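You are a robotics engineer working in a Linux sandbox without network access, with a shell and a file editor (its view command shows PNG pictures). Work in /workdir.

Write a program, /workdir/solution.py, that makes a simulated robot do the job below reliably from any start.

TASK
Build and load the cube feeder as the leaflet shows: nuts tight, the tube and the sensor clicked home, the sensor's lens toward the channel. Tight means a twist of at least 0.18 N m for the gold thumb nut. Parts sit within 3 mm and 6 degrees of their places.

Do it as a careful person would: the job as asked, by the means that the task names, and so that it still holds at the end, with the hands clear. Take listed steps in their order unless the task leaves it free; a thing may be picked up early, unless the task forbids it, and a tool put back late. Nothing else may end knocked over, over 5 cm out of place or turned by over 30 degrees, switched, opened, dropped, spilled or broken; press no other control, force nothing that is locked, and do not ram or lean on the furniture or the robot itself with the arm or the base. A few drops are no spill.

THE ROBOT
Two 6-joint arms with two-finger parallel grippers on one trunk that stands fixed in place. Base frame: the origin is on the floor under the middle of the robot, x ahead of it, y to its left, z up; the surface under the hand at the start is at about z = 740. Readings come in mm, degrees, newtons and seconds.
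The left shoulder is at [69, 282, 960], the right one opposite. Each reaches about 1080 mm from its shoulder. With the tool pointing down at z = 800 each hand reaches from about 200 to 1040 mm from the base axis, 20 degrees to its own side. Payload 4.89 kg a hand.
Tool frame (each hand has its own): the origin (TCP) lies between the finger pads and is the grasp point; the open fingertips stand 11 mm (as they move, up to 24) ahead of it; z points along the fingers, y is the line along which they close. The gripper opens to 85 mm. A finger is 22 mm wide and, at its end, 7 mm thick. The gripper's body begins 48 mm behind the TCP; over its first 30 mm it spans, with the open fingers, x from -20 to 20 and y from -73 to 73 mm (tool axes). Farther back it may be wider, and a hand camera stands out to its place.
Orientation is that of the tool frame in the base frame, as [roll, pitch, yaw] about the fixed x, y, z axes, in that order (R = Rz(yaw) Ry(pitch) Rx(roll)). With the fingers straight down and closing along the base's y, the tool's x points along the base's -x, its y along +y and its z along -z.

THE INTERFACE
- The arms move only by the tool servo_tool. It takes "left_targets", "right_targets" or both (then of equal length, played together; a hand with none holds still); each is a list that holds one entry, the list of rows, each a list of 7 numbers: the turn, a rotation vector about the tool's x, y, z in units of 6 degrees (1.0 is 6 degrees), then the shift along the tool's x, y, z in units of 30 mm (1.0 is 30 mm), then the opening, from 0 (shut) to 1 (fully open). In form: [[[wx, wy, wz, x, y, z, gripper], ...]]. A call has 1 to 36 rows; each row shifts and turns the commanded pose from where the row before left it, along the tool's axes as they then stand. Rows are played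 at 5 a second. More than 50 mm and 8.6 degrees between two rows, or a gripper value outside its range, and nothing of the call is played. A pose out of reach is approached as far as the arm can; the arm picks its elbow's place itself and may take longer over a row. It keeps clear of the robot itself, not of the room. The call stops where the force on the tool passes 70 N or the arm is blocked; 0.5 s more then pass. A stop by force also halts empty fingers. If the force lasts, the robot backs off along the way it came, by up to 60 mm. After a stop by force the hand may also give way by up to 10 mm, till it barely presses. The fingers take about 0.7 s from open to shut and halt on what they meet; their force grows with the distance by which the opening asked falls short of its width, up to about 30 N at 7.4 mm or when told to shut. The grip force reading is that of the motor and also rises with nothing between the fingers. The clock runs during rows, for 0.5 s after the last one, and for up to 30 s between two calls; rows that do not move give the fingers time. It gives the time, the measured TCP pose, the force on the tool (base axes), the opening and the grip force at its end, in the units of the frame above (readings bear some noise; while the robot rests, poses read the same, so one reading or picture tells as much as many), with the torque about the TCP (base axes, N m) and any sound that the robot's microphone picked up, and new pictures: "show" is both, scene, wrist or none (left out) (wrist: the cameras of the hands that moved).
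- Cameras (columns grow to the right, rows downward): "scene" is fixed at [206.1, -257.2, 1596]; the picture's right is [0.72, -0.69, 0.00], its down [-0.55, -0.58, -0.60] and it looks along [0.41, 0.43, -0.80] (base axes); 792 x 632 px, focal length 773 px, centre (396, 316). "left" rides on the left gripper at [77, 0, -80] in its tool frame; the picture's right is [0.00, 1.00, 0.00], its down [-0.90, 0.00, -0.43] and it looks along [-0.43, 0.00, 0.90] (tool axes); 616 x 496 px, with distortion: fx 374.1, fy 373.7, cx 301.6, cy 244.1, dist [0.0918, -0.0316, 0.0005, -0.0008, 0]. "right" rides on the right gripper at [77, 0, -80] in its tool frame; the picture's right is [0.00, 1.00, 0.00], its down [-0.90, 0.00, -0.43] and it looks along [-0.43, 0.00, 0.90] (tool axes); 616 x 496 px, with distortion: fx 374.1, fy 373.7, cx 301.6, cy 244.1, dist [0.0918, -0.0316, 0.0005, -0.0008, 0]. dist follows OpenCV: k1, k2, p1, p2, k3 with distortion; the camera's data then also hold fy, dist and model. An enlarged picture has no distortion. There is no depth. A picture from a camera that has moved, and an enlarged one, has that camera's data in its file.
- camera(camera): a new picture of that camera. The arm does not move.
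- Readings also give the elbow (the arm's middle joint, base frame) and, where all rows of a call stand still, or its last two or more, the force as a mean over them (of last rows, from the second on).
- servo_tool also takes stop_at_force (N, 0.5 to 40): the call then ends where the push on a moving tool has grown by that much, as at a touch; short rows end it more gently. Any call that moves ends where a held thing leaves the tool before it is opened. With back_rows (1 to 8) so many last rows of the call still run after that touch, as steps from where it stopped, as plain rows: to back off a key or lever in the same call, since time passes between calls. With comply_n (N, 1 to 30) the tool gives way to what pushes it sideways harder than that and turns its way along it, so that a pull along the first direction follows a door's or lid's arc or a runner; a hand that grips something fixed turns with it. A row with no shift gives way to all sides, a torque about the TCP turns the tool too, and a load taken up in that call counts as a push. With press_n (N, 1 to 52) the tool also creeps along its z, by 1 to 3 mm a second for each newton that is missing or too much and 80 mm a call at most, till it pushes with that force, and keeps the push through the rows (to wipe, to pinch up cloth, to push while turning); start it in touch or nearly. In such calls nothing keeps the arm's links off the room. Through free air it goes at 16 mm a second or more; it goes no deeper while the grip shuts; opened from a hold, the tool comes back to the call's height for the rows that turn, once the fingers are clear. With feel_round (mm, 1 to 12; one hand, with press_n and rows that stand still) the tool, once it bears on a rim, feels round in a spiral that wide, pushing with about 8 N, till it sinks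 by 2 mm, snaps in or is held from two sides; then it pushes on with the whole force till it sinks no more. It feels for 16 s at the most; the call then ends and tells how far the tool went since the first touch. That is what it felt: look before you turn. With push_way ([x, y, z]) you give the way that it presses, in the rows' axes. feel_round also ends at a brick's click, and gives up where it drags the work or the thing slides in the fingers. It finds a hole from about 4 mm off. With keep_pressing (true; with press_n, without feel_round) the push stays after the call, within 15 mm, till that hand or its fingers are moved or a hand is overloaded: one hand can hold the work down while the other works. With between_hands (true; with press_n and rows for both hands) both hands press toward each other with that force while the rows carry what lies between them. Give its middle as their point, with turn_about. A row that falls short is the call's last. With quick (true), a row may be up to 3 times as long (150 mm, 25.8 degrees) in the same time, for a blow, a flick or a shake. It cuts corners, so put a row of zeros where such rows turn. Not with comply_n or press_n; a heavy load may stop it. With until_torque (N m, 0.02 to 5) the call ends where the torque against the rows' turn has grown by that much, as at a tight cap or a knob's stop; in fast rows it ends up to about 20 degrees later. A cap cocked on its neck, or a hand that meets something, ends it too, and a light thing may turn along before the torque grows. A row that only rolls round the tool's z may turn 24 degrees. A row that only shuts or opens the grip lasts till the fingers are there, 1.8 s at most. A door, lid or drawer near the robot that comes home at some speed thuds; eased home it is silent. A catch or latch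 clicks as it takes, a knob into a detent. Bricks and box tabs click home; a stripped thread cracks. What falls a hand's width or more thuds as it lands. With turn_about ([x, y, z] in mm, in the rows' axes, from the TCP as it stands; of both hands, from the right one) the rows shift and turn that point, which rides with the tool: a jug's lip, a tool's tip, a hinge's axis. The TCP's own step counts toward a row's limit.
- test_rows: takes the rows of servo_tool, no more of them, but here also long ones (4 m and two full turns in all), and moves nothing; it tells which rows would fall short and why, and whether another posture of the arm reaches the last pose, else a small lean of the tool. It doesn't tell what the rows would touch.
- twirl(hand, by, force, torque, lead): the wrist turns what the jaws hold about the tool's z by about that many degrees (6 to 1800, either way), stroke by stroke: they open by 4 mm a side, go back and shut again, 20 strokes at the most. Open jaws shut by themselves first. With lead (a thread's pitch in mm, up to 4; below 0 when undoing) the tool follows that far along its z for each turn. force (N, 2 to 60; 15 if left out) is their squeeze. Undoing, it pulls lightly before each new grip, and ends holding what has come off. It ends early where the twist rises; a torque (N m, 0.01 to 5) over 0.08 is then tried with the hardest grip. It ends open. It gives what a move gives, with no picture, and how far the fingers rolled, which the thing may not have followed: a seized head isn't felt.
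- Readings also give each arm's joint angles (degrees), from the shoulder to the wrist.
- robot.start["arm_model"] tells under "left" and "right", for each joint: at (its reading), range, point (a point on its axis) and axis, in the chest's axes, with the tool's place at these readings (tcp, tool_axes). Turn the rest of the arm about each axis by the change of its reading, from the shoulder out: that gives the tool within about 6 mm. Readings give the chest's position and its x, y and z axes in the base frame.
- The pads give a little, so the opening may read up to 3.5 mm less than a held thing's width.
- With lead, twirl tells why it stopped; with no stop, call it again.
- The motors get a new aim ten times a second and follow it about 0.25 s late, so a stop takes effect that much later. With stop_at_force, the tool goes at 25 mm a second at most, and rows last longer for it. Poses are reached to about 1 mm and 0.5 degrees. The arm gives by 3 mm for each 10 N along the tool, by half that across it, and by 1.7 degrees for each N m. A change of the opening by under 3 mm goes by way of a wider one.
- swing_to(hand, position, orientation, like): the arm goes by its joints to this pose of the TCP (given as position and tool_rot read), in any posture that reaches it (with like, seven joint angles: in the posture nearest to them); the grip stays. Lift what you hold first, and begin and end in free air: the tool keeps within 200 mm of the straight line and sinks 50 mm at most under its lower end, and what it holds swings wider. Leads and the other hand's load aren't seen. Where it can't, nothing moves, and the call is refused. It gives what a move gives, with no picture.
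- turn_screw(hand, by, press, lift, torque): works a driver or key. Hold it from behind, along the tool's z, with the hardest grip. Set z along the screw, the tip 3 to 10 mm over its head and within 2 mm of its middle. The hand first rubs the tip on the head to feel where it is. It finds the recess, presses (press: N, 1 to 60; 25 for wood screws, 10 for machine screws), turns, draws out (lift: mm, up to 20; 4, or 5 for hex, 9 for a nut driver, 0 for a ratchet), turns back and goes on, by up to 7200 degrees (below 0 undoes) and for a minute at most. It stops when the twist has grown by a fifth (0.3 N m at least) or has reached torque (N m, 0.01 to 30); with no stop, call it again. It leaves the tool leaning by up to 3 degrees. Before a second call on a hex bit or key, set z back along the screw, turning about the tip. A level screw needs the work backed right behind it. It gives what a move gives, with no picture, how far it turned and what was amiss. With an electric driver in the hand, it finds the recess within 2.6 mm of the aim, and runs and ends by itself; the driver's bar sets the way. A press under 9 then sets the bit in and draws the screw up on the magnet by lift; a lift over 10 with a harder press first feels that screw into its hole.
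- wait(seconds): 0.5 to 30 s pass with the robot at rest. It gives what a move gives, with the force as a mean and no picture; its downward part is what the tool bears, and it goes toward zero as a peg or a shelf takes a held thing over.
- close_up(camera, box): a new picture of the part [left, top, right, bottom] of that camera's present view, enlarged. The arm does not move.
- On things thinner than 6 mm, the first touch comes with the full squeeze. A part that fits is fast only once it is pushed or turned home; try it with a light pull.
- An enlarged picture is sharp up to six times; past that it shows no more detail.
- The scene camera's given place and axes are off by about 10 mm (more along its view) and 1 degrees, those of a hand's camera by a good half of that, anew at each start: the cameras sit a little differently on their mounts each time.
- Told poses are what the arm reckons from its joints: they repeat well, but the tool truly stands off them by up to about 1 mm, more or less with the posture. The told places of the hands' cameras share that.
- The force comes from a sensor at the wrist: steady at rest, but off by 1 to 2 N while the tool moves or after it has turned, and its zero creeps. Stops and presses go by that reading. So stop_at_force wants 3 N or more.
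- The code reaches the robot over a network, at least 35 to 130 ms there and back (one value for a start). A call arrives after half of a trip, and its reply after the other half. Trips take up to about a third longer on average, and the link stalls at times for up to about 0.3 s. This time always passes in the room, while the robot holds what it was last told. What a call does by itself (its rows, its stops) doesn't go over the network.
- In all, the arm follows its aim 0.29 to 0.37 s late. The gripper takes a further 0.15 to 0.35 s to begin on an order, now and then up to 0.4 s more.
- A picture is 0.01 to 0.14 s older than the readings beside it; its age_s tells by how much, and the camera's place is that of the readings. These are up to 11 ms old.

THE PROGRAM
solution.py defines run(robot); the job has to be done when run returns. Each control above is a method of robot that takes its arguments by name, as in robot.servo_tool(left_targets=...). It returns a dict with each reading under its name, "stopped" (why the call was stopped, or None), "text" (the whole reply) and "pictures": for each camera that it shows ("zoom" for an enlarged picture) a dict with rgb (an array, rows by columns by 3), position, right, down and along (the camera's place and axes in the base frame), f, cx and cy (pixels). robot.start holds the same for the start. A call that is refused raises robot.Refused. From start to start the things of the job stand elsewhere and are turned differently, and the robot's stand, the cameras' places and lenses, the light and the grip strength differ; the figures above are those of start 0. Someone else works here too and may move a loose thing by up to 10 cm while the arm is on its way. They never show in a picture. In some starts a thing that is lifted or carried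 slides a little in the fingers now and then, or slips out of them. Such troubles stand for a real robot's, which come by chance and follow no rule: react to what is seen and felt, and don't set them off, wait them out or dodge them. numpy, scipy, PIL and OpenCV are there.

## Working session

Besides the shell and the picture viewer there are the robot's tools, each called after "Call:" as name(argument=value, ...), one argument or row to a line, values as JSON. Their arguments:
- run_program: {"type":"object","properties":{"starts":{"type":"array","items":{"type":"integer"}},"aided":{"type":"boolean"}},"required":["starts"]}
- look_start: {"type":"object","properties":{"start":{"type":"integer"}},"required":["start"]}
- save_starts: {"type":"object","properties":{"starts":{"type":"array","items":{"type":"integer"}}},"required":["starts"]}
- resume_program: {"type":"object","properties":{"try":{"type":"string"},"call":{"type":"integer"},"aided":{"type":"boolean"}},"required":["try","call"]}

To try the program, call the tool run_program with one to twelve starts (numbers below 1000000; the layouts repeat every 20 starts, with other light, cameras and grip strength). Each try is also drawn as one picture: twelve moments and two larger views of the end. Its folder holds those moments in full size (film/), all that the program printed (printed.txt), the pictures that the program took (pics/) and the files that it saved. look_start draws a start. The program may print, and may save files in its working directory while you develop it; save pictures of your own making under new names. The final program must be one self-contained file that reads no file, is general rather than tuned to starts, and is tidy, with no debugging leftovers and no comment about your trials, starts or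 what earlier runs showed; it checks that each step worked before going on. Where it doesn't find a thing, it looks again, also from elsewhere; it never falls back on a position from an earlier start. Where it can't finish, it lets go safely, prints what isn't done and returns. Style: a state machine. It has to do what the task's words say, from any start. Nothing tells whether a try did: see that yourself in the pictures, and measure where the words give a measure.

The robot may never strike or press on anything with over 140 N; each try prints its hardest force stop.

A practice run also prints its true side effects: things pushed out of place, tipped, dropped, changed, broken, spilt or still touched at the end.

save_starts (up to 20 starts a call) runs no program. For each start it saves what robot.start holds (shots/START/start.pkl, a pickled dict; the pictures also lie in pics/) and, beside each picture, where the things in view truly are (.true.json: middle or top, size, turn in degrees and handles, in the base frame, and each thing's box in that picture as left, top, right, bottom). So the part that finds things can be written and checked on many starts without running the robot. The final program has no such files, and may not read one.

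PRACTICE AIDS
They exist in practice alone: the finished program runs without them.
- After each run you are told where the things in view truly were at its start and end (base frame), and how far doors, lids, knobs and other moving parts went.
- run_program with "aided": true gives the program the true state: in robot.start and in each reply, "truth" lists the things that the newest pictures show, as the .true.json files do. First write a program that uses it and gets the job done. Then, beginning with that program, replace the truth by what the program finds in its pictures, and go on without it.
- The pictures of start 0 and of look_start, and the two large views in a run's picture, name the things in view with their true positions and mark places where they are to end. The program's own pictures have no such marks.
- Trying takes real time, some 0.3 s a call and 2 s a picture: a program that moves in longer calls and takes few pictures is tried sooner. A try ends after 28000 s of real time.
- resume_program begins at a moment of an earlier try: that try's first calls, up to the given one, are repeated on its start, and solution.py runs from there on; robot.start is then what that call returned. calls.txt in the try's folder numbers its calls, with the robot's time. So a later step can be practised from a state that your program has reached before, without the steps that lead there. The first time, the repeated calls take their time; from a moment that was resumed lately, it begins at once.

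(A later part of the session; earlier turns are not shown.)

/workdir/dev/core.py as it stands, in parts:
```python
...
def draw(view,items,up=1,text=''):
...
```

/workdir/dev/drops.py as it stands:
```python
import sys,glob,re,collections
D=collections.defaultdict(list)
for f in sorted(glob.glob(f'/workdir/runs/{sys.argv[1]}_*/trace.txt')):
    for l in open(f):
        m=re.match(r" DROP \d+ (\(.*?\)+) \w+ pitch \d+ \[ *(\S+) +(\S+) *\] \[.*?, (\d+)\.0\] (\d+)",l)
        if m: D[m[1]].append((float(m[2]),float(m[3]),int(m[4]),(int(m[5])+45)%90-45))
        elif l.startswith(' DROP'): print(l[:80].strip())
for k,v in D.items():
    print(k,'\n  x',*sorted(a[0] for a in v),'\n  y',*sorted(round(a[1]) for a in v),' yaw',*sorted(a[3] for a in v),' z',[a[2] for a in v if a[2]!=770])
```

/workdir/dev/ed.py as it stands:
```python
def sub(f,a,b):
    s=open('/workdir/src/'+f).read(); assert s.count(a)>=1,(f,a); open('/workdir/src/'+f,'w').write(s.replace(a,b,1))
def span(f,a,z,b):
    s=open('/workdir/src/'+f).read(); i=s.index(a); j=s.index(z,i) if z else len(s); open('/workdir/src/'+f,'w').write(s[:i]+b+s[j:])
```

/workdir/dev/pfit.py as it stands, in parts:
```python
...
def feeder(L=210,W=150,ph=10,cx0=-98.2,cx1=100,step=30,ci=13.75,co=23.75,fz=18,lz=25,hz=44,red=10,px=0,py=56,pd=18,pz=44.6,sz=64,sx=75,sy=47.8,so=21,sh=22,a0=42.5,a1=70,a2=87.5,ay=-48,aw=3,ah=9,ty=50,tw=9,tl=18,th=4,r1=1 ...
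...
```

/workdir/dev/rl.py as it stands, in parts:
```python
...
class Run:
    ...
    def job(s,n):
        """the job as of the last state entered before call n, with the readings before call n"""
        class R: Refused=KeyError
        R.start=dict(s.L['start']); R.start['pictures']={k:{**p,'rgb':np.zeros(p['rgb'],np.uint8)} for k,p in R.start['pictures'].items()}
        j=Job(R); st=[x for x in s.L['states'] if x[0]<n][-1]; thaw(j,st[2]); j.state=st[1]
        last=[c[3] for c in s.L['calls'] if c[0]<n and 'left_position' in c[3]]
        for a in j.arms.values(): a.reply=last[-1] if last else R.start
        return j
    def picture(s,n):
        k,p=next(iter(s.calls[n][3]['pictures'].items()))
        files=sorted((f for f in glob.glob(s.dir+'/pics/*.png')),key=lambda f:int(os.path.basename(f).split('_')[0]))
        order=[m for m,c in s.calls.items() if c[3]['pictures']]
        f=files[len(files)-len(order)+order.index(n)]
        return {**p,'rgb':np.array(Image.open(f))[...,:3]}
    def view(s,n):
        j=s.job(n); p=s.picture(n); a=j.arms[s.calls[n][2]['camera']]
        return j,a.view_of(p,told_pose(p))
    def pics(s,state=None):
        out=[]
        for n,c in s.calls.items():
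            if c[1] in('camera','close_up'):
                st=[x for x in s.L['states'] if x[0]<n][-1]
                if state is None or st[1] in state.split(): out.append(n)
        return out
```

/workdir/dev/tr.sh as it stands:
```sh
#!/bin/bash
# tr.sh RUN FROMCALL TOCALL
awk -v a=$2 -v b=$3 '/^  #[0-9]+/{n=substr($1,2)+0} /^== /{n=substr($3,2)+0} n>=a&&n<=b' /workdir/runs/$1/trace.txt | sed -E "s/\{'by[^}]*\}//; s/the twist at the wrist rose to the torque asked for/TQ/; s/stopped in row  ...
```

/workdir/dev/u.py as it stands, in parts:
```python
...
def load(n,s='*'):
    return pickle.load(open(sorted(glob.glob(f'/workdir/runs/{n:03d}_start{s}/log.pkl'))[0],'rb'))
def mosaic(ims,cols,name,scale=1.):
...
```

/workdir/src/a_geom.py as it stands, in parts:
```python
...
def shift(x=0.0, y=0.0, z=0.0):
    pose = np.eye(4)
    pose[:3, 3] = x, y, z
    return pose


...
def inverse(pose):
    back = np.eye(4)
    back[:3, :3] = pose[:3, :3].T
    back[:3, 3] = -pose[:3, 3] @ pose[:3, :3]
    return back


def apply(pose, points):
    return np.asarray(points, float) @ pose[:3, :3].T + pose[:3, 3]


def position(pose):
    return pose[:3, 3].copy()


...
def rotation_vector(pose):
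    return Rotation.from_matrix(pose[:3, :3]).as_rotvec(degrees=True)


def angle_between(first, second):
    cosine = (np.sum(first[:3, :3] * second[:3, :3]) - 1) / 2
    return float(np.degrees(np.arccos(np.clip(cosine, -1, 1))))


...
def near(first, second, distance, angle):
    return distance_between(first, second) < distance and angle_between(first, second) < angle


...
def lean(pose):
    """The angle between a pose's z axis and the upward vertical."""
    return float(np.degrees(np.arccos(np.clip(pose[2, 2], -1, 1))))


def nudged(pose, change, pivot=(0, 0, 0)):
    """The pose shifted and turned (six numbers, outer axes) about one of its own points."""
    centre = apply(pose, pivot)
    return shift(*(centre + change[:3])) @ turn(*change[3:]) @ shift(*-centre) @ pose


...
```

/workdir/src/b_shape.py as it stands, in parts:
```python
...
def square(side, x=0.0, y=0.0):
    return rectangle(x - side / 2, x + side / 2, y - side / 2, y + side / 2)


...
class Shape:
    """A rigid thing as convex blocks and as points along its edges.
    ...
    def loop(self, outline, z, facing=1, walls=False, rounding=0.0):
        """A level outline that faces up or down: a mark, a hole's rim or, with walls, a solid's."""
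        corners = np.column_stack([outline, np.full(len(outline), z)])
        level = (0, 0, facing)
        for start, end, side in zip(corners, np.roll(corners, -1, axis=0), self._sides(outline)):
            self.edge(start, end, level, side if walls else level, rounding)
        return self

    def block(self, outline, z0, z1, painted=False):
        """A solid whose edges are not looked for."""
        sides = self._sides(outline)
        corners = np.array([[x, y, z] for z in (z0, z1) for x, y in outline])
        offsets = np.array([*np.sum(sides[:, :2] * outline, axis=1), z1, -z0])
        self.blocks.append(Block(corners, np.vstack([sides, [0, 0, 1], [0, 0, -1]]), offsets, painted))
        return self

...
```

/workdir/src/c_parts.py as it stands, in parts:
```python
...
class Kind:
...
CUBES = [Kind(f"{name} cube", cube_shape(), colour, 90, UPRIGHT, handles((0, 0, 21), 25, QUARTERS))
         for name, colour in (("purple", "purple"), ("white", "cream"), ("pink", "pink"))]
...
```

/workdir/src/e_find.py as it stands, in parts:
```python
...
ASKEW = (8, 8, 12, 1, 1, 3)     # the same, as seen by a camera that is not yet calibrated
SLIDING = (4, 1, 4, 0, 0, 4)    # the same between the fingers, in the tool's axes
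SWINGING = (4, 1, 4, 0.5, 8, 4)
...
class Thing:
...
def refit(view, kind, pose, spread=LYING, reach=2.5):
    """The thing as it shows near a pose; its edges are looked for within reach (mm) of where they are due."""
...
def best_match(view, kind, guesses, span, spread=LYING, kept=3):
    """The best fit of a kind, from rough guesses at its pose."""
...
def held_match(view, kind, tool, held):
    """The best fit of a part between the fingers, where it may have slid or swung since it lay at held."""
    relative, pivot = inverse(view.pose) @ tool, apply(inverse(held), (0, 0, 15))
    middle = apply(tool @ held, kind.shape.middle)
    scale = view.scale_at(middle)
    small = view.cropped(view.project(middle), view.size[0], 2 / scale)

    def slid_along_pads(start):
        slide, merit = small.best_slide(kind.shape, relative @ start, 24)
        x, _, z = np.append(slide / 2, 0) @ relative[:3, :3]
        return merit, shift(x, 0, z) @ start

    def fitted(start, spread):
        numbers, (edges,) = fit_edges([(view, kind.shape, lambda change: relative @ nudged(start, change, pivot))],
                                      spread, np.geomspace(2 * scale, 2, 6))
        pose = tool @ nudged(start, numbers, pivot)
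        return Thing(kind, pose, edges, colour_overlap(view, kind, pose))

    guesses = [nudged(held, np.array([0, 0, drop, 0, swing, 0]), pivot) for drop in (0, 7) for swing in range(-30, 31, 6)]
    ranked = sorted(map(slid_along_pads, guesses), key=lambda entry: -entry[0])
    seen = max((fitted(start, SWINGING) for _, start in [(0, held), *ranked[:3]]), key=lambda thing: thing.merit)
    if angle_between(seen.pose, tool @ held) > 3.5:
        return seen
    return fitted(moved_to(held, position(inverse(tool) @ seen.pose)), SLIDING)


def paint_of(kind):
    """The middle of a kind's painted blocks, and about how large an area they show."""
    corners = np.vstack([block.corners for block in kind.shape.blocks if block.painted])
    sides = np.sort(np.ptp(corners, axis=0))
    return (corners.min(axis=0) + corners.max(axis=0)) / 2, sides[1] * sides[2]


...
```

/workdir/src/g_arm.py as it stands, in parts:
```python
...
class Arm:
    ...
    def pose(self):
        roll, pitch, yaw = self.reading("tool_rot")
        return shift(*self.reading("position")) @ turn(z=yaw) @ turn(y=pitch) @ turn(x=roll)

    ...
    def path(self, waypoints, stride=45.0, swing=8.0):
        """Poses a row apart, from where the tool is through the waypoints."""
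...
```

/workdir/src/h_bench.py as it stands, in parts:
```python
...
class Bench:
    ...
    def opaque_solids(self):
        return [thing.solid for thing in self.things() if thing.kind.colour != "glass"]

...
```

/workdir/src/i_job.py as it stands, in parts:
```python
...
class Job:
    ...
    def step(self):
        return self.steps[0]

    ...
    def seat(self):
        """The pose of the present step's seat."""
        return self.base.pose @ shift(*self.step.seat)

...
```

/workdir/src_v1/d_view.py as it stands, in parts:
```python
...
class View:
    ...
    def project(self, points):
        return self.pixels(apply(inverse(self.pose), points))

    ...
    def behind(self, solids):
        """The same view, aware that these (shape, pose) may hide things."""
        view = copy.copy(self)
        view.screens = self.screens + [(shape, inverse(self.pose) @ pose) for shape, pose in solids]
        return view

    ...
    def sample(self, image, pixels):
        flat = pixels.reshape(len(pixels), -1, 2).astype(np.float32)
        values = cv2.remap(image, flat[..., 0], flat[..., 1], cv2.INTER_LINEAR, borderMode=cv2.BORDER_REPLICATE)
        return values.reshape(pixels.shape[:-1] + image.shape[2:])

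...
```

Call:
run_program(
  starts=[6,11,12],
  aided=true,
)

```text
start 6: the program ran to its end; ended at 754 s after 398 calls; force stops 0; side effects: none; picture: runs/017_start6/film.png
truly, at the start (base frame, mm): blue pusher middle [663.0, 315.0, 765.0], turned 89.0 degrees; orange bridge middle [470.0, 183.0, 751.0], turned 5.0 degrees; purple cube middle [678.0, -273.0, 752.0], turned 153.0 degrees; white cube middle [616.0, -262.0, 752.0], turned 78.0 degrees; pink cube middle [764.0, -61.0, 752.0], turned 178.0 degrees; steel weight middle [792.0, 87.0, 762.0], turned 12.0 degrees; gold thumb nut middle [548.0, 55.0, 747.0], turned -64.0 degrees; gold thumb nut middle [588.0, -167.0, 747.0], turned -109.0 degrees; magazine tube middle [716.0, -154.0, 771.0], turned 38.0 degrees; green sensor middle [609.0, 275.0, 762.0], turned 125.0 degrees; sensor stand middle [615.0, 405.0, 748.0], turned -90.0 degrees; feeder leaflet middle [926.0, 94.0, 873.0], turned -91.0 degrees
truly, at the end (base frame, mm): blue pusher middle [645.0, 112.0, 783.0], turned -91.0 degrees; orange bridge middle [644.0, 59.0, 796.0], turned -90.0 degrees; purple cube middle [646.0, 29.0, 770.0], turned 90.0 degrees; white cube middle [642.0, 61.0, 864.0], turned -106.0 degrees; pink cube middle [645.0, 4.0, 770.0], turned -180.0 degrees; steel weight middle [792.0, 87.0, 762.0], turned 12.0 degrees; gold thumb nut middle [548.0, 55.0, 747.0], turned -64.0 degrees; gold thumb nut middle [588.0, -167.0, 747.0], turned -109.0 degrees; magazine tube middle [644.0, 59.0, 824.0], turned 0.0 degrees; green sensor middle [609.0, 275.0, 762.0], turned 125.0 degrees; sensor stand middle [615.0, 405.0, 748.0], turned -90.0 degrees; scrap tray middle [665.0, 600.0, 751.0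], turned -93.0 degrees
done 0 real 594 s {'servo_tool': 417, 'camera': 42, 'close_up': 62, 'wait': 5}
GRASP: the fingers met something
SEARCH: the pink cube doesn't show anywhere
not done: pink cube in the tube; purple cube in the tube; white cube in the tube; pink cube in the tube; purple cube in the tube; white cube in the tube; pink cube in the tube; purple cube in the tube

start 11: the program ran to its end; ended at 1188 s after 638 calls; force stops 0; side effects: none; picture: runs/017_start11/film.png
truly, at the start (base frame, mm): blue pusher middle [525.0, 295.0, 765.0], turned -23.0 degrees; orange bridge middle [723.0, 331.0, 751.0], turned -41.0 degrees; purple cube middle [477.0, 72.0, 752.0], turned 48.0 degrees; white cube middle [549.0, 32.0, 752.0], turned 156.0 degrees; pink cube middle [688.0, -270.0, 752.0], turned -68.0 degrees; steel weight middle [763.0, 0.0, 762.0], turned 45.0 degrees; gold thumb nut middle [716.0, -135.0, 747.0], turned -15.0 degrees; gold thumb nut middle [762.0, 150.0, 747.0], turned 171.0 degrees; magazine tube middle [520.0, -229.0, 771.0], turned 14.0 degrees; green sensor middle [523.0, 135.0, 762.0], turned -11.0 degrees; sensor stand middle [615.0, 405.0, 748.0], turned -90.0 degrees; feeder leaflet middle [924.0, 60.0, 873.0], turned -90.0 degrees
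truly, at the end (base frame, mm): blue pusher middle [644.0, 113.0, 783.0], turned -90.0 degrees; orange bridge middle [645.0, 61.0, 796.0], turned -90.0 degrees; purple cube middle [646.0, 61.0, 770.0], turned -90.0 degrees; white cube middle [644.0, 6.0, 770.0], turned -90.0 degrees; pink cube middle [646.0, 31.0, 770.0], turned 90.0 degrees; steel weight middle [763.0, 0.0, 762.0], turned 45.0 degrees; gold thumb nut middle [716.0, -135.0, 747.0], turned -15.0 degrees; gold thumb nut middle [762.0, 150.0, 747.0], turned 171.0 degrees; magazine tube middle [645.0, 61.0, 824.0], turned 0.0 degrees; green sensor middle [523.0, 135.0, 762.0], turned -11.0 degrees; sensor stand middle [615.0, 405.0, 748.0], turned -90.0 degrees
done 0 real 859 s {'servo_tool': 606, 'camera': 56, 'close_up': 96, 'wait': 9}
GRASP: the bridge is no longer where it was

start 12: the program ran to its end; ended at 1232 s after 636 calls; force stops 0; side effects: none; picture: runs/017_start12/film.png
truly, at the start (base frame, mm): blue pusher middle [510.0, 319.0, 765.0], turned 131.0 degrees; orange bridge middle [524.0, 176.0, 751.0], turned 50.0 degrees; purple cube middle [818.0, 35.0, 752.0], turned -49.0 degrees; white cube middle [582.0, -241.0, 752.0], turned 35.0 degrees; pink cube middle [597.0, -161.0, 752.0], turned 144.0 degrees; steel weight middle [553.0, -9.0, 762.0], turned 169.0 degrees; gold thumb nut middle [738.0, -251.0, 747.0], turned 77.0 degrees; gold thumb nut middle [658.0, -142.0, 747.0], turned 32.0 degrees; magazine tube middle [739.0, -363.0, 771.0], turned -88.0 degrees; green sensor middle [623.0, 260.0, 762.0], turned -169.0 degrees; sensor stand middle [665.0, 355.0, 748.0], turned -90.0 degrees; feeder leaflet middle [967.0, -11.0, 873.0], turned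 -94.0 degrees
truly, at the end (base frame, mm): blue pusher middle [696.0, 61.0, 783.0], turned -89.0 degrees; orange bridge middle [695.0, 11.0, 796.0], turned 90.0 degrees; purple cube middle [695.0, 12.0, 770.0], turned 89.0 degrees; white cube middle [696.0, -46.0, 770.0], turned -89.0 degrees; pink cube middle [695.0, -21.0, 770.0], turned 1.0 degrees; steel weight middle [553.0, -9.0, 762.0], turned 169.0 degrees; gold thumb nut middle [738.0, -251.0, 747.0], turned 77.0 degrees; gold thumb nut middle [658.0, -142.0, 747.0], turned 32.0 degrees; magazine tube middle [695.0, 11.0, 824.0], turned -90.0 degrees; green sensor middle [623.0, 260.0, 762.0], turned -169.0 degrees; sensor stand middle [665.0, 355.0, 748.0], turned -90.0 degrees; black thumb nut middle [575.0, 695.0, 747.0], turned 90.0 degrees; scrap tray middle [715.0, 550.0, 751.0], turned -93.0 degrees
done 0 real 893 s {'servo_tool': 632, 'camera': 57, 'close_up': 98, 'wait': 9}
```

```bash
cd /workdir; python dev/drops.py 017
```

```text
(True, 'slow', (0, 1.5, 0)) 
  x -3.4 -2.3 -2.3 -1.3 -0.6 -0.4 -0.3 0.4 0.6 2.6 
  y -1 -1 0 0 0 0 0 1 1 1  yaw -2 -2 -1 -1 0 0 0 1 2 2  z []
(True, 'slow', (0, -1.5, 0)) 
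  x -3.3 -2.6 -2.3 -1.4 -0.4 -0.4 -0.4 -0.3 1.4 1.7 
  y -1 -1 -1 0 0 0 0 1 1 1  yaw -3 -2 -2 0 0 1 1 1 2 2  z []
(False, 'slow', (3, 0, 0)) 
  x -2.6 -2.4 -2.4 -1.4 -1.3 -0.6 -0.4 -0.3 -0.3 0.7 
  y 0 0 0 0 0 0 1 1 1 1  yaw -2 0 0 0 0 0 0 1 1 4  z []
(False, 'slow', (0, 0, 3.5)) 
  x -2.4 -2.4 -2.3 -1.6 -1.3 -1.3 -0.6 -0.3 0.6 6.6 
  y -2 -1 -1 0 0 0 0 1 1 1  yaw -2 -2 -1 -1 0 0 0 1 1 1  z [858]
```

```bash
cd /workdir && grep -n "DROP" runs/017_start6/trace.txt | tail -1 | cut -c1-200; n=$(grep "^ DROP" runs/017_start6/trace.txt | tail -1 | awk '{print $2}'); bash dev/tr.sh 017_start6 $((n-22)) $((n-2))
```

```text
497: DROP 349 (False, 'slow', (0, 0, 3.5)) left pitch 0 [-1.6 -1.6] [643.0, 61.0, 858.0] 0.0 before [([634.0, 59.0, 868.0], -86.0, 42)] [-0.3  0.2 -0.2]
#327 l n9  t629 p[644.3 -21.8 849.6] r[-180.0 0.0 90.4] f[0.2 0.8 0.1] tz0.01 w49.7 g0 
== GRASP @328 white cube
track white cube [644.9 -21.  770.5] yaw -89.7 lean 0.0 e0.88 c0.81 [0.14 0.55 0.  ]
#330 l n3  t630 p[645.0 -20.7 831.9] r[-180.0 0.0 90.4] f[0.4 0.4 0.2] tz0.00 w49.7 g0 
#331 l n9  t633 p[645.1 -20.8 793.9] r[-180.0 0.0 90.4] f[0.1 0.4 0.3] tz0.01 w49.7 g0 
track white cube [644.5 -20.6 770.5] yaw -90.1 lean 0.0 e0.81 c0.83 [-0.45  0.38  0.  ]
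#333 l n1  t635 p[645.1 -20.8 794.0] r[-180.0 0.0 90.4] f[0.0 0.1 0.3] tz0.02 w25.2 g26 
#334 l n6  t638 p[645.2 -20.8 818.4] r[-180.0 0.0 90.4] f[-0.1 -0.3 -0.5] tz-0.01 w25.2 g26 
== CARRY @334 white cube
held white cube [645.  -20.1 794.9] yaw -89.5 lean 0.0 e0.82 c0.57 [ 0.51 -0.19 -0.04] [ 0.   0.  -0.6]
#336 l n19  t643 p[645.9 60.6 904.4] r[-179.9 -0.1 -180.0] f[0.8 2.0 -0.7] tz-0.08 w25.2 g26 
== ALIGN @336 white cube
held white cube [660.6  60.5 877.5] yaw 0.4 lean 34.9 e1.00 c0.78 [-22.66   0.2    1.07] [ -0.  -35.   -0.1]
base bridge [644.6  60.5 795.1] yaw -89.5 lean 0.0 e0.78 c0.98 [ 0.2  -0.04 -0.02]
#339 l n8  t646 p[647.6 61.5 899.7] r[-179.6 -35.2 179.8] f[0.6 2.7 -0.5] tz0.14 w24.7 g26 
== INSERT @339 white cube
#340 l n14  t649 p[648.3 61.0 885.7] r[-179.6 -35.2 179.8] f[0.2 0.1 0.3] tz0.03 w24.7 g26 stop 14 force on the tool chan
height 60.66 [-0.3   0.25 60.66]
== CENTRE @340 white cube
held white cube [646.4  60.8 859.2] yaw 0.2 lean 7.2 e1.00 c0.75 [-0.16 -0.09 -5.1 ] [ 0.  -7.3  0.2]
base bridge [644.6  60.6 795.5] yaw -89.6 lean 0.0 e0.77 c0.82 [-0.09  0.12  0.41]
centre [-0.09  3.41 64.33] [-0.37 -7.14 -0.26]
#343 l n4  t651 p[650.0 60.4 884.8] r[180.0 -42.5 -179.6] f[-0.2 0.1 -0.1] tz0.02 w24.7 g26 
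centre [ 0.31  0.17 63.79] [-0.06  0.16  0.09]
== RELEASE @343 white cube
#344 l n3  t652 p[649.8 61.0 885.4] r[180.0 -42.5 -176.4] f[0.0 0.1 0.1] tz-0.01 w24.7 g26 
#345 l n5  t655 p[649.8 60.8 885.5] r[180.0 -42.5 -176.4] f[0.3 -0.1 0.3] tz-0.02 w37.2 g0 
#346 l n6  t657 p[686.6 63.0 925.9] r[-180.0 -42.4 -176.4] f[0.1 0.2 -0.2] tz0.01 w37.2 g0 
== VERIFY @346 white cube
#347 l n20  t662 p[644.7 9.9 894.7] r[-180.0 25.2 -89.5] f[1.6 3.3 -0.7] tz0.05 w85.3 g0 
```

```bash
cd /workdir/dev; python - <<'E'
from rl import *
r=Run('017_start6')
ims=[r.picture(n)['rgb'] for n in (335,337,341,348)]
for n in range(333,349):
    print(n,[(t['centre'],t['yaw'],t['tilt']) for t in r.calls[n][3].get('truth',[]) if t['name'] in('white cube','orange bridge')])
mosaic(ims,4,'a',0.5)
E
```

```text
333 [([644.0, 60.0, 796.0], -90.0, 0), ([645.0, -21.0, 771.0], -180.0, 0)]
334 [([644.0, 60.0, 796.0], -90.0, 0), ([645.0, -21.0, 795.0], -180.0, 0)]
335 [([644.0, 60.0, 796.0], -90.0, 0), ([645.0, -21.0, 795.0], -180.0, 0)]
336 [([644.0, 60.0, 796.0], -90.0, 0), ([646.0, 60.0, 881.0], -90.0, 0)]
337 [([644.0, 60.0, 796.0], -90.0, 0), ([646.0, 60.0, 881.0], -90.0, 0)]
338 [([644.0, 60.0, 796.0], -90.0, 0), ([646.0, 60.0, 881.0], -90.0, 0)]
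339 [([644.0, 60.0, 796.0], -90.0, 0), ([634.0, 61.0, 881.0], -90.0, 35)]
340 [([644.0, 60.0, 796.0], -90.0, 0), ([635.0, 60.0, 866.0], -90.0, 35)]
341 [([644.0, 60.0, 796.0], -90.0, 0), ([635.0, 60.0, 866.0], -90.0, 35)]
342 [([644.0, 60.0, 796.0], -90.0, 0), ([635.0, 60.0, 866.0], -90.0, 35)]
343 [([644.0, 60.0, 796.0], -90.0, 0), ([634.0, 60.0, 867.0], -90.0, 42)]
344 [([644.0, 60.0, 796.0], -90.0, 0), ([634.0, 59.0, 868.0], -86.0, 42)]
345 [([644.0, 60.0, 796.0], -90.0, 0), ([643.0, 61.0, 858.0], -90.0, 52)]
346 [([644.0, 60.0, 796.0], -90.0, 0), ([643.0, 61.0, 858.0], -90.0, 52)]
347 [([644.0, 60.0, 796.0], -90.0, 0), ([643.0, 61.0, 858.0], -90.0, 52)]
348 [([644.0, 60.0, 796.0], -90.0, 0), ([643.0, 61.0, 858.0], -90.0, 52)]
```

View /workdir/pics/a.png

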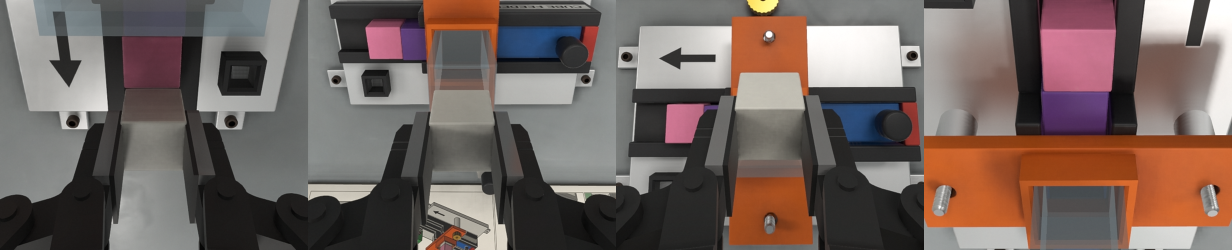

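```bash
cd /workdir/dev; cat > t8.py <<'E'
from rl import *
import sys
NAMES={'pusher':'blue pusher','sensor':'green sensor','bridge':'orange bridge','nut':'gold thumb nut','tube':'magazine tube','weight':'steel weight'}
def truth_of(r,n,kind,near_pt):
    ts=[t for t in r.calls[n][3].get('truth',[]) if t['name']==NAMES.get(kind.name,kind.name)]
    return min(ts,key=lambda t:np.linalg.norm(np.array(t['centre'])-near_pt),default=None)
if __name__=='__main__':
  for d in sorted(glob.glob('/workdir/runs/01[2567]_*')):
    r=Run(os.path.basename(d)); first=None
    for n in r.pics('CARRY ALIGN INSERT CENTRE SET_DOWN'):
        if r.calls[n][1]!='close_up': continue
        j=r.job(n)
        if j.held is None: continue
        k=j.part.kind; t=truth_of(r,n,k,position(j.arm.pose))
        if t is None: continue
        own=apply(inverse(j.arm.pose),t['centre']); nominal=inverse(j.plan_now.grip)
        dv=own-apply(nominal,k.shape.middle); dt=t['tilt']-lean(j.arm.pose@nominal)
        if np.linalg.norm(dv)>2.6 or abs(dt)>1.6: print(r.name,n,j.state,k.name,np.round(dv,1),'dtilt %.1f'%dt,'true tilt',t['tilt'])
        elif t['tilt']>1.5 and j.state=='CENTRE': print('   ',r.name,n,'tilted by me',t['tilt'])
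E
python t8.py; grep -h "held" ../runs/01[12567]*/trace.txt | grep -v tool | awk -F'[][]' '{split($6,a," "); if (a[2]>1||a[2]<-1) print}' | cut -c1-150
```

```text
012_start10 134 CARRY bridge [-1.5 -0.1  2.1] dtilt 0.0 true tilt 0
012_start6 389 INSERT weight [ 1.2 -0.4 -0.7] dtilt -1.7 true tilt 2
012_start7 127 ALIGN sensor [-0.4 -0.8  3.6] dtilt -0.3 true tilt 0
012_start9 207 ALIGN tube [-0.3  0.4  3.3] dtilt -0.2 true tilt 0
012_start9 256 ALIGN white cube [0.3 0.4 3.8] dtilt -0.2 true tilt 0
012_start9 260 CENTRE white cube [0.4 0.6 4. ] dtilt 0.6 true tilt 1
015_start6 68 ALIGN pusher [-0.1  0.3  4.6] dtilt 2.7 true tilt 3
    016_start11 218 tilted by me 3
    016_start11 492 tilted by me 4
017_start6 308 ALIGN purple cube [-0.2 -0.3  3.7] dtilt -0.1 true tilt 0
017_start6 312 CENTRE purple cube [ 0.2 -0.5  4.5] dtilt -0.1 true tilt 0
    017_start6 341 tilted by me 35
   held sensor [743.4  84.4 800.4] yaw -90.3 lean 1.7 e0.93 c0.90 [ 0.39 -0.08  0.34] [0.1 1.3 0.3]
   held purple cube [716.3  -4.9 777.7] yaw 19.6 lean 1.1 e1.00 c0.99 [ 0.52 -0.22  0.36] [0.  1.1 0.4]
   held sensor [601.6  54.1 785.2] yaw -16.2 lean 2.4 e0.84 c0.94 [0.61 0.34 0.95] [-0.   2.4  0.3]
   held pusher [898.3 -27.9 790.2] yaw -92.5 lean 1.9 e0.84 c0.99 [-1.29 -0.58  0.97] [ 0.1 -1.9  0.9]
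   held sensor [973.  312.2 787.7] yaw 28.5 lean 1.7 e0.90 c0.93 [ 0.37 -0.61  0.12] [-0.2  1.7 -0.2]
   held pusher [806.  298.2 788.7] yaw 46.2 lean 1.4 e0.84 c0.98 [-0.59 -0.08  0.55] [ 0.  -1.4  0.6]
   held sensor [740.7  35.  799.4] yaw -90.1 lean 0.8 e0.85 c0.91 [ 1.94  0.09 -0.91] [0.1 1.1 0.1]
   held weight [647.3  58.1 887. ] yaw 1.8 lean 3.8 e0.77 c0.84 [-1.35 -0.15  3.65] [ 0.   3.8 -0.6]
   held weight [697.5  57.5 887. ] yaw 89.5 lean 3.5 e0.77 c0.86 [-1.47 -0.09  3.58] [0.  3.6 0.5]
   held pusher [643.9 112.5 819.1] yaw -91.6 lean 3.6 e0.88 c0.98 [-1.57  0.73  3.57] [ 0.1 -3.5  1.5]
   held purple cube [644.9 -19.1 797.5] yaw -89.2 lean 3.6 e0.92 c0.83 [ 1.74 -0.2  -1.18] [ 0.   3.6 -0.4]
   held purple cube [645.3 -18.9 797.3] yaw -89.6 lean 3.7 e0.85 c0.83 [ 1.7  -0.1  -1.03] [-0.   3.7 -0.1]
   held white cube [660.6  60.5 877.5] yaw 0.4 lean 34.9 e1.00 c0.78 [-22.66   0.2    1.07] [ -0.  -35.   -0.1]
   held white cube [646.4  60.8 859.2] yaw 0.2 lean 7.2 e1.00 c0.75 [-0.16 -0.09 -5.1 ] [ 0.  -7.3  0.2]
```

```bash
cd /workdir/dev; python - <<'E'
from ed import *
span('e_find.py','    guesses = [nudged(held, np.array([0, 0, drop','def paint_of','''    def best_of(swings, spread):
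        guesses = [nudged(held, np.array([0, 0, drop, 0, swing, 0]), pivot) for drop in (0, 7) for swing in swings]
        ranked = sorted(map(slid_along_pads, guesses), key=lambda entry: -entry[0])
        return max((fitted(start, spread) for _, start in [(0, held), *ranked[:3]]), key=likelihood)

    def likelihood(thing):
        slide = np.linalg.norm(apply(thing.pose, pivot) - apply(tool @ held, pivot))
        return thing.merit - 0.005 * (slide + angle_between(thing.pose, tool @ held))

    straight, swung = best_of([0], SLIDING), best_of(range(-30, 31, 6), SWINGING)
    held_match.last = straight, swung, likelihood(swung) - likelihood(straight)  #DEV
    return swung if likelihood(swung) > likelihood(straight) + 0.12 else straight


''')
E
cat > t9.py <<'E'
from t8 import *
import sys,collections
part=int(sys.argv[1]); out=[]
rng=np.random.default_rng(part)
for d in sorted(glob.glob('/workdir/runs/01[2567]_*'))[part::2]:
    r=Run(os.path.basename(d))
    for n in r.pics('CARRY ALIGN INSERT CENTRE SET_DOWN'):
        if r.calls[n][1]!='close_up': continue
        j,v=r.view(n)
        if j.held is None: continue
        k=j.part.kind; t=truth_of(r,n,k,position(j.arm.pose))
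        if t is None: continue
        v=v.behind(j.bench.opaque_solids()); T=j.arm.pose
        held=j.held if angle_between(j.held,inverse(j.plan_now.grip))<2.8 else inverse(j.plan_now.grip)
        for sw in (0,rng.choice([-20,-10,-6,6,10,20])):
            h=nudged(held,np.array([0,0,0,0,sw,0]),apply(inverse(held),(0,0,15)))
            s=held_match(v,k,T,h); a,b,dl=held_match.last
            ang=lambda x: rotation_vector(inverse(T)@x.pose@inverse(held))[1]
            out.append((r.name,n,j.state,k.name,sw,dl,a.edges,ang(b),ang(s),np.linalg.norm(s.middle-t['centre']),s.edges))
pickle.dump(out,open(f'/tmp/t9_{part}.pkl','wb'))
E
(OMP_NUM_THREADS=1 python t9.py 0 & OMP_NUM_THREADS=1 python t9.py 1; wait); cat > t9b.py <<'E'
import pickle,numpy as np
o=sum((pickle.load(open(f'/tmp/t9_{p}.pkl','rb')) for p in (0,1)),[])
for k in sorted({x[3] for x in o}):
    z=[x for x in o if x[3]==k and x[4]==0]
    print(k,len(z),'dl top',np.round(sorted(x[5] for x in z)[-4:],2),'edges low',np.round(sorted(x[6] for x in z)[:3],2),'err top',np.round(sorted(x[9] for x in z)[-3:],1), 'recovered',{s:'%d/%d'%(sum(abs(x[8])<3 for x in o if x[3]==k and abs(x[4])==s),sum(1 for x in o if x[3]==k and abs(x[4])==s)) for s in (6,10,20)})
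for x in o:
    if x[4]==0 and (abs(x[8])>1.5 or x[9]>2.3): print(x[:4],np.round(x[5:],2))
E
python t9b.py
```

```text
bridge 34 dl top [0.   0.01 0.02 0.03] edges low [0.83 0.87 0.87] err top [1.1 1.1 1.2] recovered {6: '7/7', 10: '12/12', 20: '15/15'}
nut 31 dl top [0.01 0.01 0.01 0.02] edges low [0.94 0.95 0.95] err top [1.2 1.3 1.5] recovered {6: '13/13', 10: '9/9', 20: '9/9'}
pink cube 96 dl top [0.25 0.25 0.25 0.25] edges low [0.7  0.73 0.74] err top [2.9 3.1 3.9] recovered {6: '23/25', 10: '22/24', 20: '37/47'}
purple cube 114 dl top [0.24 0.25 0.26 0.26] edges low [0.7  0.74 0.74] err top [2.9 3.  4.8] recovered {6: '30/34', 10: '36/40', 20: '37/40'}
pusher 36 dl top [0.15 0.16 0.22 0.25] edges low [0.64 0.67 0.69] err top [1.7 1.8 1.8] recovered {6: '11/12', 10: '11/11', 20: '13/13'}
sensor 17 dl top [0.05 0.14 0.14 0.19] edges low [0.66 0.69 0.77] err top [1.9 1.9 2.2] recovered {6: '7/7', 10: '5/5', 20: '5/5'}
tube 34 dl top [0.08 0.12 0.19 0.19] edges low [0.72 0.74 0.74] err top [1.3 2.1 2.7] recovered {6: '6/7', 10: '14/19', 20: '5/8'}
weight 14 dl top [0.01 0.01 0.02 0.03] edges low [0.65 0.75 0.76] err top [2.2 2.3 2.5] recovered {6: '4/7', 10: '2/3', 20: '3/4'}
white cube 104 dl top [0.25 0.25 0.25 0.26] edges low [0.68 0.69 0.71] err top [3.1 3.2 3.8] recovered {6: '35/38', 10: '29/34', 20: '20/32'}
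('012_start4', 283, 'ALIGN', 'weight') [ 0.02  0.78 -1.25  0.    2.45  0.78]
('012_start6', 87, 'ALIGN', 'sensor') [0.14 0.86 1.58 1.58 1.14 0.98]
('012_start6', 389, 'INSERT', 'weight') [ 0.03  0.65 10.42  0.    2.34  0.65]
('012_start8', 227, 'CENTRE', 'white cube') [ 0.08  0.83  1.27 -0.    3.23  0.83]
('015_start11', 107, 'INSERT', 'tube') [ 0.    0.79 -0.15 -0.    2.72  0.79]
('015_start6', 68, 'ALIGN', 'pusher') [ 0.25  0.64 -3.55 -3.55  0.51  0.88]
('016_start12', 358, 'CARRY', 'white cube') [ 0.15  0.82 -1.61 -1.61  0.76  0.98]
('016_start12', 432, 'CENTRE', 'purple cube') [0.1  0.89 1.26 0.   4.83 0.89]
('016_start12', 457, 'CARRY', 'white cube') [ 0.2   0.81 -1.5  -1.5   2.16  1.  ]
('016_start12', 496, 'CENTRE', 'pink cube') [ 0.09  0.89  1.5  -0.    3.14  0.89]
('017_start11', 243, 'CENTRE', 'purple cube') [0.1  0.89 1.11 0.   3.04 0.89]
('017_start11', 303, 'CENTRE', 'pink cube') [ 0.08  0.89  1.17 -0.    2.88  0.89]
('017_start11', 334, 'CARRY', 'purple cube') [0.02 0.92 0.84 0.   2.31 0.92]
('017_start6', 123, 'CENTRE', 'purple cube') [ 0.03  0.95  0.9  -0.    2.61  0.95]
('017_start6', 215, 'CARRY', 'purple cube') [0.26 0.7  2.5  2.5  1.59 0.96]
('012_start5', 88, 'ALIGN', 'sensor') [0.19 0.66 2.25 2.25 2.24 0.85]
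('012_start5', 251, 'CENTRE', 'pink cube') [ 0.11  0.89  1.12 -0.    3.86  0.89]
('012_start7', 108, 'ALIGN', 'pusher') [ 0.22  0.67 -2.23 -2.23  0.49  0.9 ]
('016_start11', 107, 'INSERT', 'tube') [0.12 0.74 1.58 1.58 1.25 0.87]
('016_start11', 332, 'ALIGN', 'white cube') [0.17 0.82 1.51 1.51 0.95 1.  ]
('016_start11', 336, 'CENTRE', 'white cube') [0.07 0.87 1.37 0.   3.82 0.87]
('017_start12', 198, 'ALIGN', 'pink cube') [0.14 0.85 1.6  1.6  1.   1.  ]
('017_start12', 325, 'CARRY', 'purple cube') [0.15 0.82 1.13 1.13 2.87 0.98]
('017_start12', 365, 'CENTRE', 'white cube') [-0.    0.87  1.46  0.    3.09  0.87]
('017_start12', 421, 'CARRY', 'purple cube') [0.18 0.79 2.97 2.97 2.01 1.  ]
('017_start12', 495, 'CENTRE', 'pink cube') [0.08 0.89 1.28 0.   2.92 0.89]
```

```bash
cd /workdir/dev; python - <<'E'
from ed import *
span('e_find.py','    def best_of(swings, spread):','def paint_of','''    def likelihood(thing):
        slide = np.linalg.norm(apply(thing.pose, pivot) - apply(tool @ held, pivot))
        return thing.merit - 0.005 * (slide + angle_between(thing.pose, tool @ held))

    sunk = [shift(*-drop * tool[2, :3] * (1, 0, 1)) @ held for drop in (0, 3.5, 7)]
    guesses = [nudged(start, np.array([0, 0, 0, 0, swing, 0]), pivot) for start in sunk[::2] for swing in range(-30, 31, 6)]
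    ranked = sorted(map(slid_along_pads, guesses), key=lambda entry: -entry[0])
    straight = max((fitted(start, SLIDING) for start in sunk), key=likelihood)
    swung = max((fitted(start, SWINGING) for _, start in ranked[:4]), key=likelihood)
    held_match.last = straight, swung, likelihood(swung) - likelihood(straight)  #DEV
    clearly_swung = likelihood(swung) > likelihood(straight) + 0.12 and not near(swung.pose, straight.pose, 4, 4.5)
    return swung if clearly_swung else straight


''')
sub('e_find.py','SLIDING = (4, 1, 4, 0, 0, 4)    #','SLIDING = (0.5, 1, 4, 0, 0, 4)  #')
E
(OMP_NUM_THREADS=1 python t9.py 0 & OMP_NUM_THREADS=1 python t9.py 1; wait); python t9b.py
```

```text
bridge 34 dl top [0.01 0.02 0.03 0.03] edges low [0.83 0.87 0.87] err top [1.1 1.1 1.2] recovered {6: '7/7', 10: '12/12', 20: '15/15'}
nut 31 dl top [0.01 0.01 0.02 0.03] edges low [0.92 0.94 0.95] err top [1.3 1.4 1.5] recovered {6: '13/13', 10: '9/9', 20: '9/9'}
pink cube 96 dl top [0.25 0.25 0.25 0.26] edges low [0.7  0.72 0.73] err top [1.4 1.4 1.5] recovered {6: '23/25', 10: '21/24', 20: '39/47'}
purple cube 114 dl top [0.33 0.34 0.38 0.39] edges low [0.49 0.62 0.63] err top [3.2 3.3 3.6] recovered {6: '32/34', 10: '36/40', 20: '37/40'}
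pusher 36 dl top [0.15 0.15 0.3  0.38] edges low [0.51 0.59 0.71] err top [1.8 1.8 2. ] recovered {6: '11/12', 10: '11/11', 20: '13/13'}
sensor 17 dl top [0.1  0.14 0.19 0.23] edges low [0.67 0.7  0.71] err top [1.8 1.8 1.9] recovered {6: '5/7', 10: '5/5', 20: '5/5'}
tube 34 dl top [0.02 0.05 0.08 0.16] edges low [0.74 0.76 0.79] err top [1.1 1.7 2.8] recovered {6: '4/7', 10: '14/19', 20: '6/8'}
weight 14 dl top [0.01 0.02 0.04 0.09] edges low [0.58 0.76 0.77] err top [1.6 1.7 2.5] recovered {6: '5/7', 10: '2/3', 20: '3/4'}
white cube 104 dl top [0.25 0.25 0.25 0.26] edges low [0.67 0.67 0.7 ] err top [1.8 1.9 2. ] recovered {6: '28/38', 10: '25/34', 20: '22/32'}
('012_start4', 283, 'ALIGN', 'weight') [-0.11  0.79  3.6   0.    2.46  0.79]
('015_start11', 107, 'INSERT', 'tube') [ 0.    0.79 -0.15 -0.    2.75  0.79]
('016_start12', 229, 'ALIGN', 'purple cube') [0.38 0.63 1.07 0.   2.82 0.63]
('017_start11', 239, 'ALIGN', 'purple cube') [0.24 0.78 1.06 0.   3.08 0.78]
('017_start11', 336, 'ALIGN', 'purple cube') [0.39 0.62 1.15 0.   3.32 0.62]
('017_start11', 433, 'ALIGN', 'purple cube') [ 0.34  0.49  1.3  -0.    2.65  0.49]
('017_start6', 217, 'ALIGN', 'purple cube') [ 0.33  0.69  1.23 -0.    3.57  0.69]
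('017_start12', 325, 'CARRY', 'purple cube') [0.15 0.82 1.13 0.   2.4  0.82]
('017_start12', 523, 'ALIGN', 'purple cube') [ 0.28  0.66  2.76 -0.    3.16  0.66]
```

```bash
cd /workdir/dev; cat > t10.py <<'E'
from t8 import *
ims=[];errs=[]
for d in sorted(glob.glob('/workdir/runs/01[567]_*')):
    r=Run(os.path.basename(d))
    for n in r.pics('VERIFY'):
        j,v=r.view(n); k=j.step.kind
        if k is not CUBES[0]: continue
        t=truth_of(r,n+1,k,position(j.seat))
        v=v.behind(j.bench.opaque_solids()); F=j.bench.feeder.pose; seat=F@shift(z=18)
        s=best_match(v,k,[seat],span=5,spread=(4,1.5,0,0,0,3))
        px=v.project(apply(F,[(12.5+apply(inverse(F),t['centre'])[0],0,22),(26,0,18)])).astype(int)
        hsv=[[round(float(c[p[1]-2:p[1]+3,p[0]-10:p[0]+10].mean()),2) for c in v.tones] for p in px]
        e=apply(inverse(F),s.middle)-apply(inverse(F),t['centre']); errs.append(e)
        print(r.name[2:],n,np.round(apply(inverse(F),t['centre'])[0],1),np.round(e[:2],1),'e%.2f c%.2f'%(s.edges,s.colour),hsv[0])
        if len(ims)<8 and n%2: 
            c=v.project(apply(F,(14,0,22))).astype(int); ims.append(np.clip(draw(v,[s.solid])[c[1]-70:c[1]+70,c[0]-110:c[0]+110]*2.0,0,255).astype(np.uint8))
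mosaic(ims,4,'a',1.3)
E
python t10.py
```

```text
5_start11 134 4.7 [-0.1 -0.1] e0.00 c0.99 [271.8, 0.62, 0.31]
5_start12 134 -1.4 [ 6.1 -0.2] e0.47 c0.46 [270.9, 0.63, 0.28]
5_start6 133 4.5 [ 0.1 -0.6] e0.64 c0.76 [269.88, 0.51, 0.07]
6_start11 134 -0.2 [4.8 0.8] e0.00 c0.68 [270.98, 0.63, 0.29]
6_start11 229 -0.2 [4.8 2.3] e0.00 c0.00 [345.83, 0.51, 0.92]
6_start11 313 -0.2 [4.8 3.4] e0.00 c0.00 [345.85, 0.5, 0.96]
6_start11 407 -0.2 [6.  3.2] e0.00 c0.00 [346.1, 0.5, 1.0]
6_start11 497 3.8 [ 1.9 -1. ] e0.00 c0.00 [345.76, 0.49, 1.03]
6_start11 593 -1.2 [6.9 2. ] e0.00 c0.00 [346.18, 0.5, 1.05]
6_start12 145 -1.3 [ 6.  -0.3] e0.00 c0.50 [270.87, 0.68, 0.25]
6_start12 243 -2.3 [ 7.  -1.7] e0.00 c0.00 [345.42, 0.51, 0.88]
6_start12 338 -2.3 [7.  0.4] e0.21 c0.00 [345.16, 0.5, 0.91]
6_start12 437 -1.3 [6.  1.1] e0.43 c0.00 [344.71, 0.5, 0.86]
6_start12 541 -1.3 [6.  2.4] e0.00 c0.00 [345.05, 0.5, 1.01]
6_start12 633 -2.3 [ 7. -4.] e0.00 c0.00 [345.01, 0.5, 0.93]
6_start6 130 0.8 [3.9 0.4] e0.00 c0.61 [272.18, 0.66, 0.22]
6_start6 226 -0.2 [4.9 4.5] e0.00 c0.00 [344.98, 0.49, 1.17]
7_start11 144 -0.3 [ 4.8 -0.6] e0.67 c0.63 [271.37, 0.65, 0.27]
7_start11 249 -2.3 [6.9 2.2] e0.00 c0.00 [345.94, 0.51, 1.02]
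7_start11 354 -0.3 [5.  2.1] e0.00 c0.00 [345.28, 0.51, 0.98]
7_start11 443 1.7 [ 2.9 -0.3] e0.19 c0.00 [345.47, 0.49, 1.09]
7_start11 538 -2.3 [6.9 2.3] e0.00 c0.00 [345.98, 0.51, 0.95]
7_start11 636 -1.3 [6.  2.1] e0.00 c0.00 [345.74, 0.51, 1.02]
7_start12 140 -3.4 [ 8.1 -1.2] e0.43 c0.45 [271.58, 0.66, 0.28]
7_start12 239 0.6 [4.  2.7] e0.00 c0.00 [344.67, 0.5, 0.93]
7_start12 339 -0.4 [5.  0.2] e0.36 c0.00 [344.63, 0.5, 0.88]
7_start12 441 -0.4 [3.9 0.9] e0.00 c0.00 [344.56, 0.5, 0.91]
7_start12 534 -0.4 [3.9 2.4] e0.00 c0.00 [344.54, 0.5, 0.88]
7_start12 634 -2.4 [5.9 0.6] e0.21 c0.00 [345.27, 0.5, 0.94]
7_start6 130 0.4 [ 3.1 -0. ] e0.00 c0.81 [271.95, 0.66, 0.25]
7_start6 227 -0.6 [4.1 4. ] e0.00 c0.00 [344.96, 0.5, 1.04]
7_start6 318 -0.6 [4.1 1.3] e0.00 c0.00 [344.74, 0.5, 1.08]
```

View /workdir/pics/a.png

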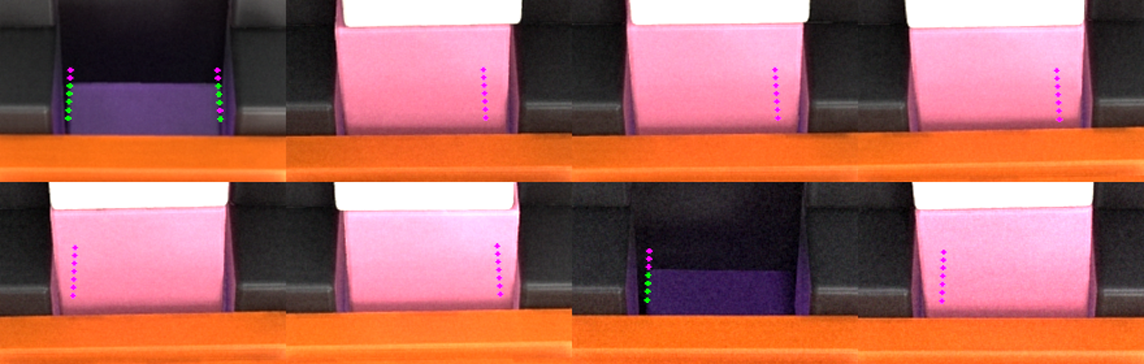

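```bash
cd /workdir/dev; cat > t10.py <<'E'
from t8 import *
def foot(view, seat):
    offsets = np.arange(-6, 12, 0.2)
    floor = apply(seat, [[(12.5 + x, y, 0) for y in range(-8, 9)] for x in offsets])
    _, green, blue = (view.sample(view.smooth, view.project(floor)).mean(axis=1) / view.tint).T
    fall = (blue - green)[:-6] - (blue - green)[6:]
    return offsets[3 + fall.argmax()], fall.max(), np.sort(np.abs(fall))[-12]
for d in sorted(glob.glob('/workdir/runs/01[567]_*')):
    r=Run(os.path.basename(d))
    for n in r.pics('VERIFY')[:1]:
        j,v=r.view(n); k=j.step.kind
        t=truth_of(r,n+1,k,position(j.seat)); F=j.bench.feeder.pose
        e=apply(inverse(F),position(v.pose))-(12.5,0,18)
        print(r.name,np.round(apply(inverse(F),t['centre'])[0],1),np.round(foot(v,F@shift(z=18)),3), 'slant',np.degrees(np.arctan2(e[0],e[2])).round())
ims=[]
for d in sorted(glob.glob('/workdir/runs/01[12]_*')):
    r=Run(os.path.basename(d))
    for n in r.pics('VERIFY'):
        if r.calls[n][1]!='close_up': continue
        j=r.job(n); k=j.step.kind
        if k not in CUBES[1:]: continue
        j,v=r.view(n); row=[]
        for kk,dz in ((k,0),(k,30),(CUBES[3-CUBES.index(k)],0)):
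            face=Kind('face',Shape(2).loop(square(24.6),25).block(square(24.6),24.9,25,painted=True),kk.colour,90)
            s=refit(v,face,j.seat@shift(z=dz),(1.5,1.5,0,0,0,3),reach=1.5); row.append('e%.2f c%.2f'%(s.edges,s.colour))
            if not dz and kk is k: s0=s
        p=v.project(s0.middle).astype(int)
        print(r.name,k.name,row,np.round(position(inverse(j.seat)@s0.pose)[:2],1),[round(float(np.median(c[p[1]-20:p[1]+20,p[0]-20:p[0]+20])),2) for c in v.tones])
        ims.append(draw(v,[s0.solid])[p[1]-110:p[1]+110,p[0]-110:p[0]+110])
mosaic(ims[:12],6,'a',0.9)
E
python t10.py
```

```text
015_start11 4.7 [5.    0.116 0.015] slant 39.0
015_start12 -1.4 [-2.     0.105  0.015] slant 39.0
015_start6 4.5 [0.2   0.135 0.019] slant 39.0
016_start11 -0.2 [0.4   0.101 0.018] slant 39.0
016_start12 -1.3 [-1.     0.106  0.013] slant 39.0
016_start6 0.8 [0.4   0.084 0.013] slant 39.0
017_start11 -0.3 [-0.2    0.11   0.012] slant 39.0
017_start12 -3.4 [-2.8    0.119  0.02 ] slant 39.0
017_start6 0.4 [0.6   0.103 0.019] slant 39.0
012_start11 white cube ['e0.96 c0.89', 'e0.48 c0.72', 'e0.96 c0.00'] [-1.   0.4] [38.96, 0.08, 1.08]
012_start11 pink cube ['e0.65 c0.93', 'e0.73 c0.75', 'e0.65 c0.00'] [0.2 0.6] [340.24, 0.43, 1.31]
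012_start4 white cube ['e0.48 c0.84', 'e0.46 c0.76', 'e0.48 c0.00'] [-0.4  1. ] [31.42, 0.08, 1.46]
012_start4 pink cube ['e0.52 c0.94', 'e0.50 c0.78', 'e0.52 c0.00'] [-0.   0.4] [340.84, 0.43, 1.52]
012_start5 white cube ['e0.52 c0.87', 'e0.46 c0.79', 'e0.52 c0.00'] [0.8 0.1] [35.11, 0.08, 1.25]
012_start5 pink cube ['e0.56 c0.90', 'e0.94 c0.77', 'e0.56 c0.00'] [-0.9 -0.5] [340.98, 0.44, 1.12]
012_start6 white cube ['e0.77 c0.96', 'e0.46 c0.81', 'e0.77 c0.00'] [-0.6 -0.5] [36.1, 0.08, 1.06]
012_start6 pink cube ['e0.67 c0.91', 'e0.73 c0.78', 'e0.67 c0.00'] [0.3 0.6] [341.0, 0.42, 1.23]
012_start8 white cube ['e0.65 c0.93', 'e0.44 c0.76', 'e0.65 c0.00'] [ 1.  -0.3] [33.51, 0.1, 1.12]
012_start8 pink cube ['e0.67 c0.87', 'e0.73 c0.81', 'e0.67 c0.00'] [ 0.  -0.5] [342.85, 0.44, 1.13]
012_start9 white cube ['e0.75 c0.94', 'e0.56 c0.75', 'e0.75 c0.00'] [-0.2 -1. ] [31.59, 0.08, 1.21]
012_start9 pink cube ['e0.94 c0.94', 'e0.92 c0.76', 'e0.94 c0.00'] [0.9 0.7] [340.92, 0.42, 1.31]
```

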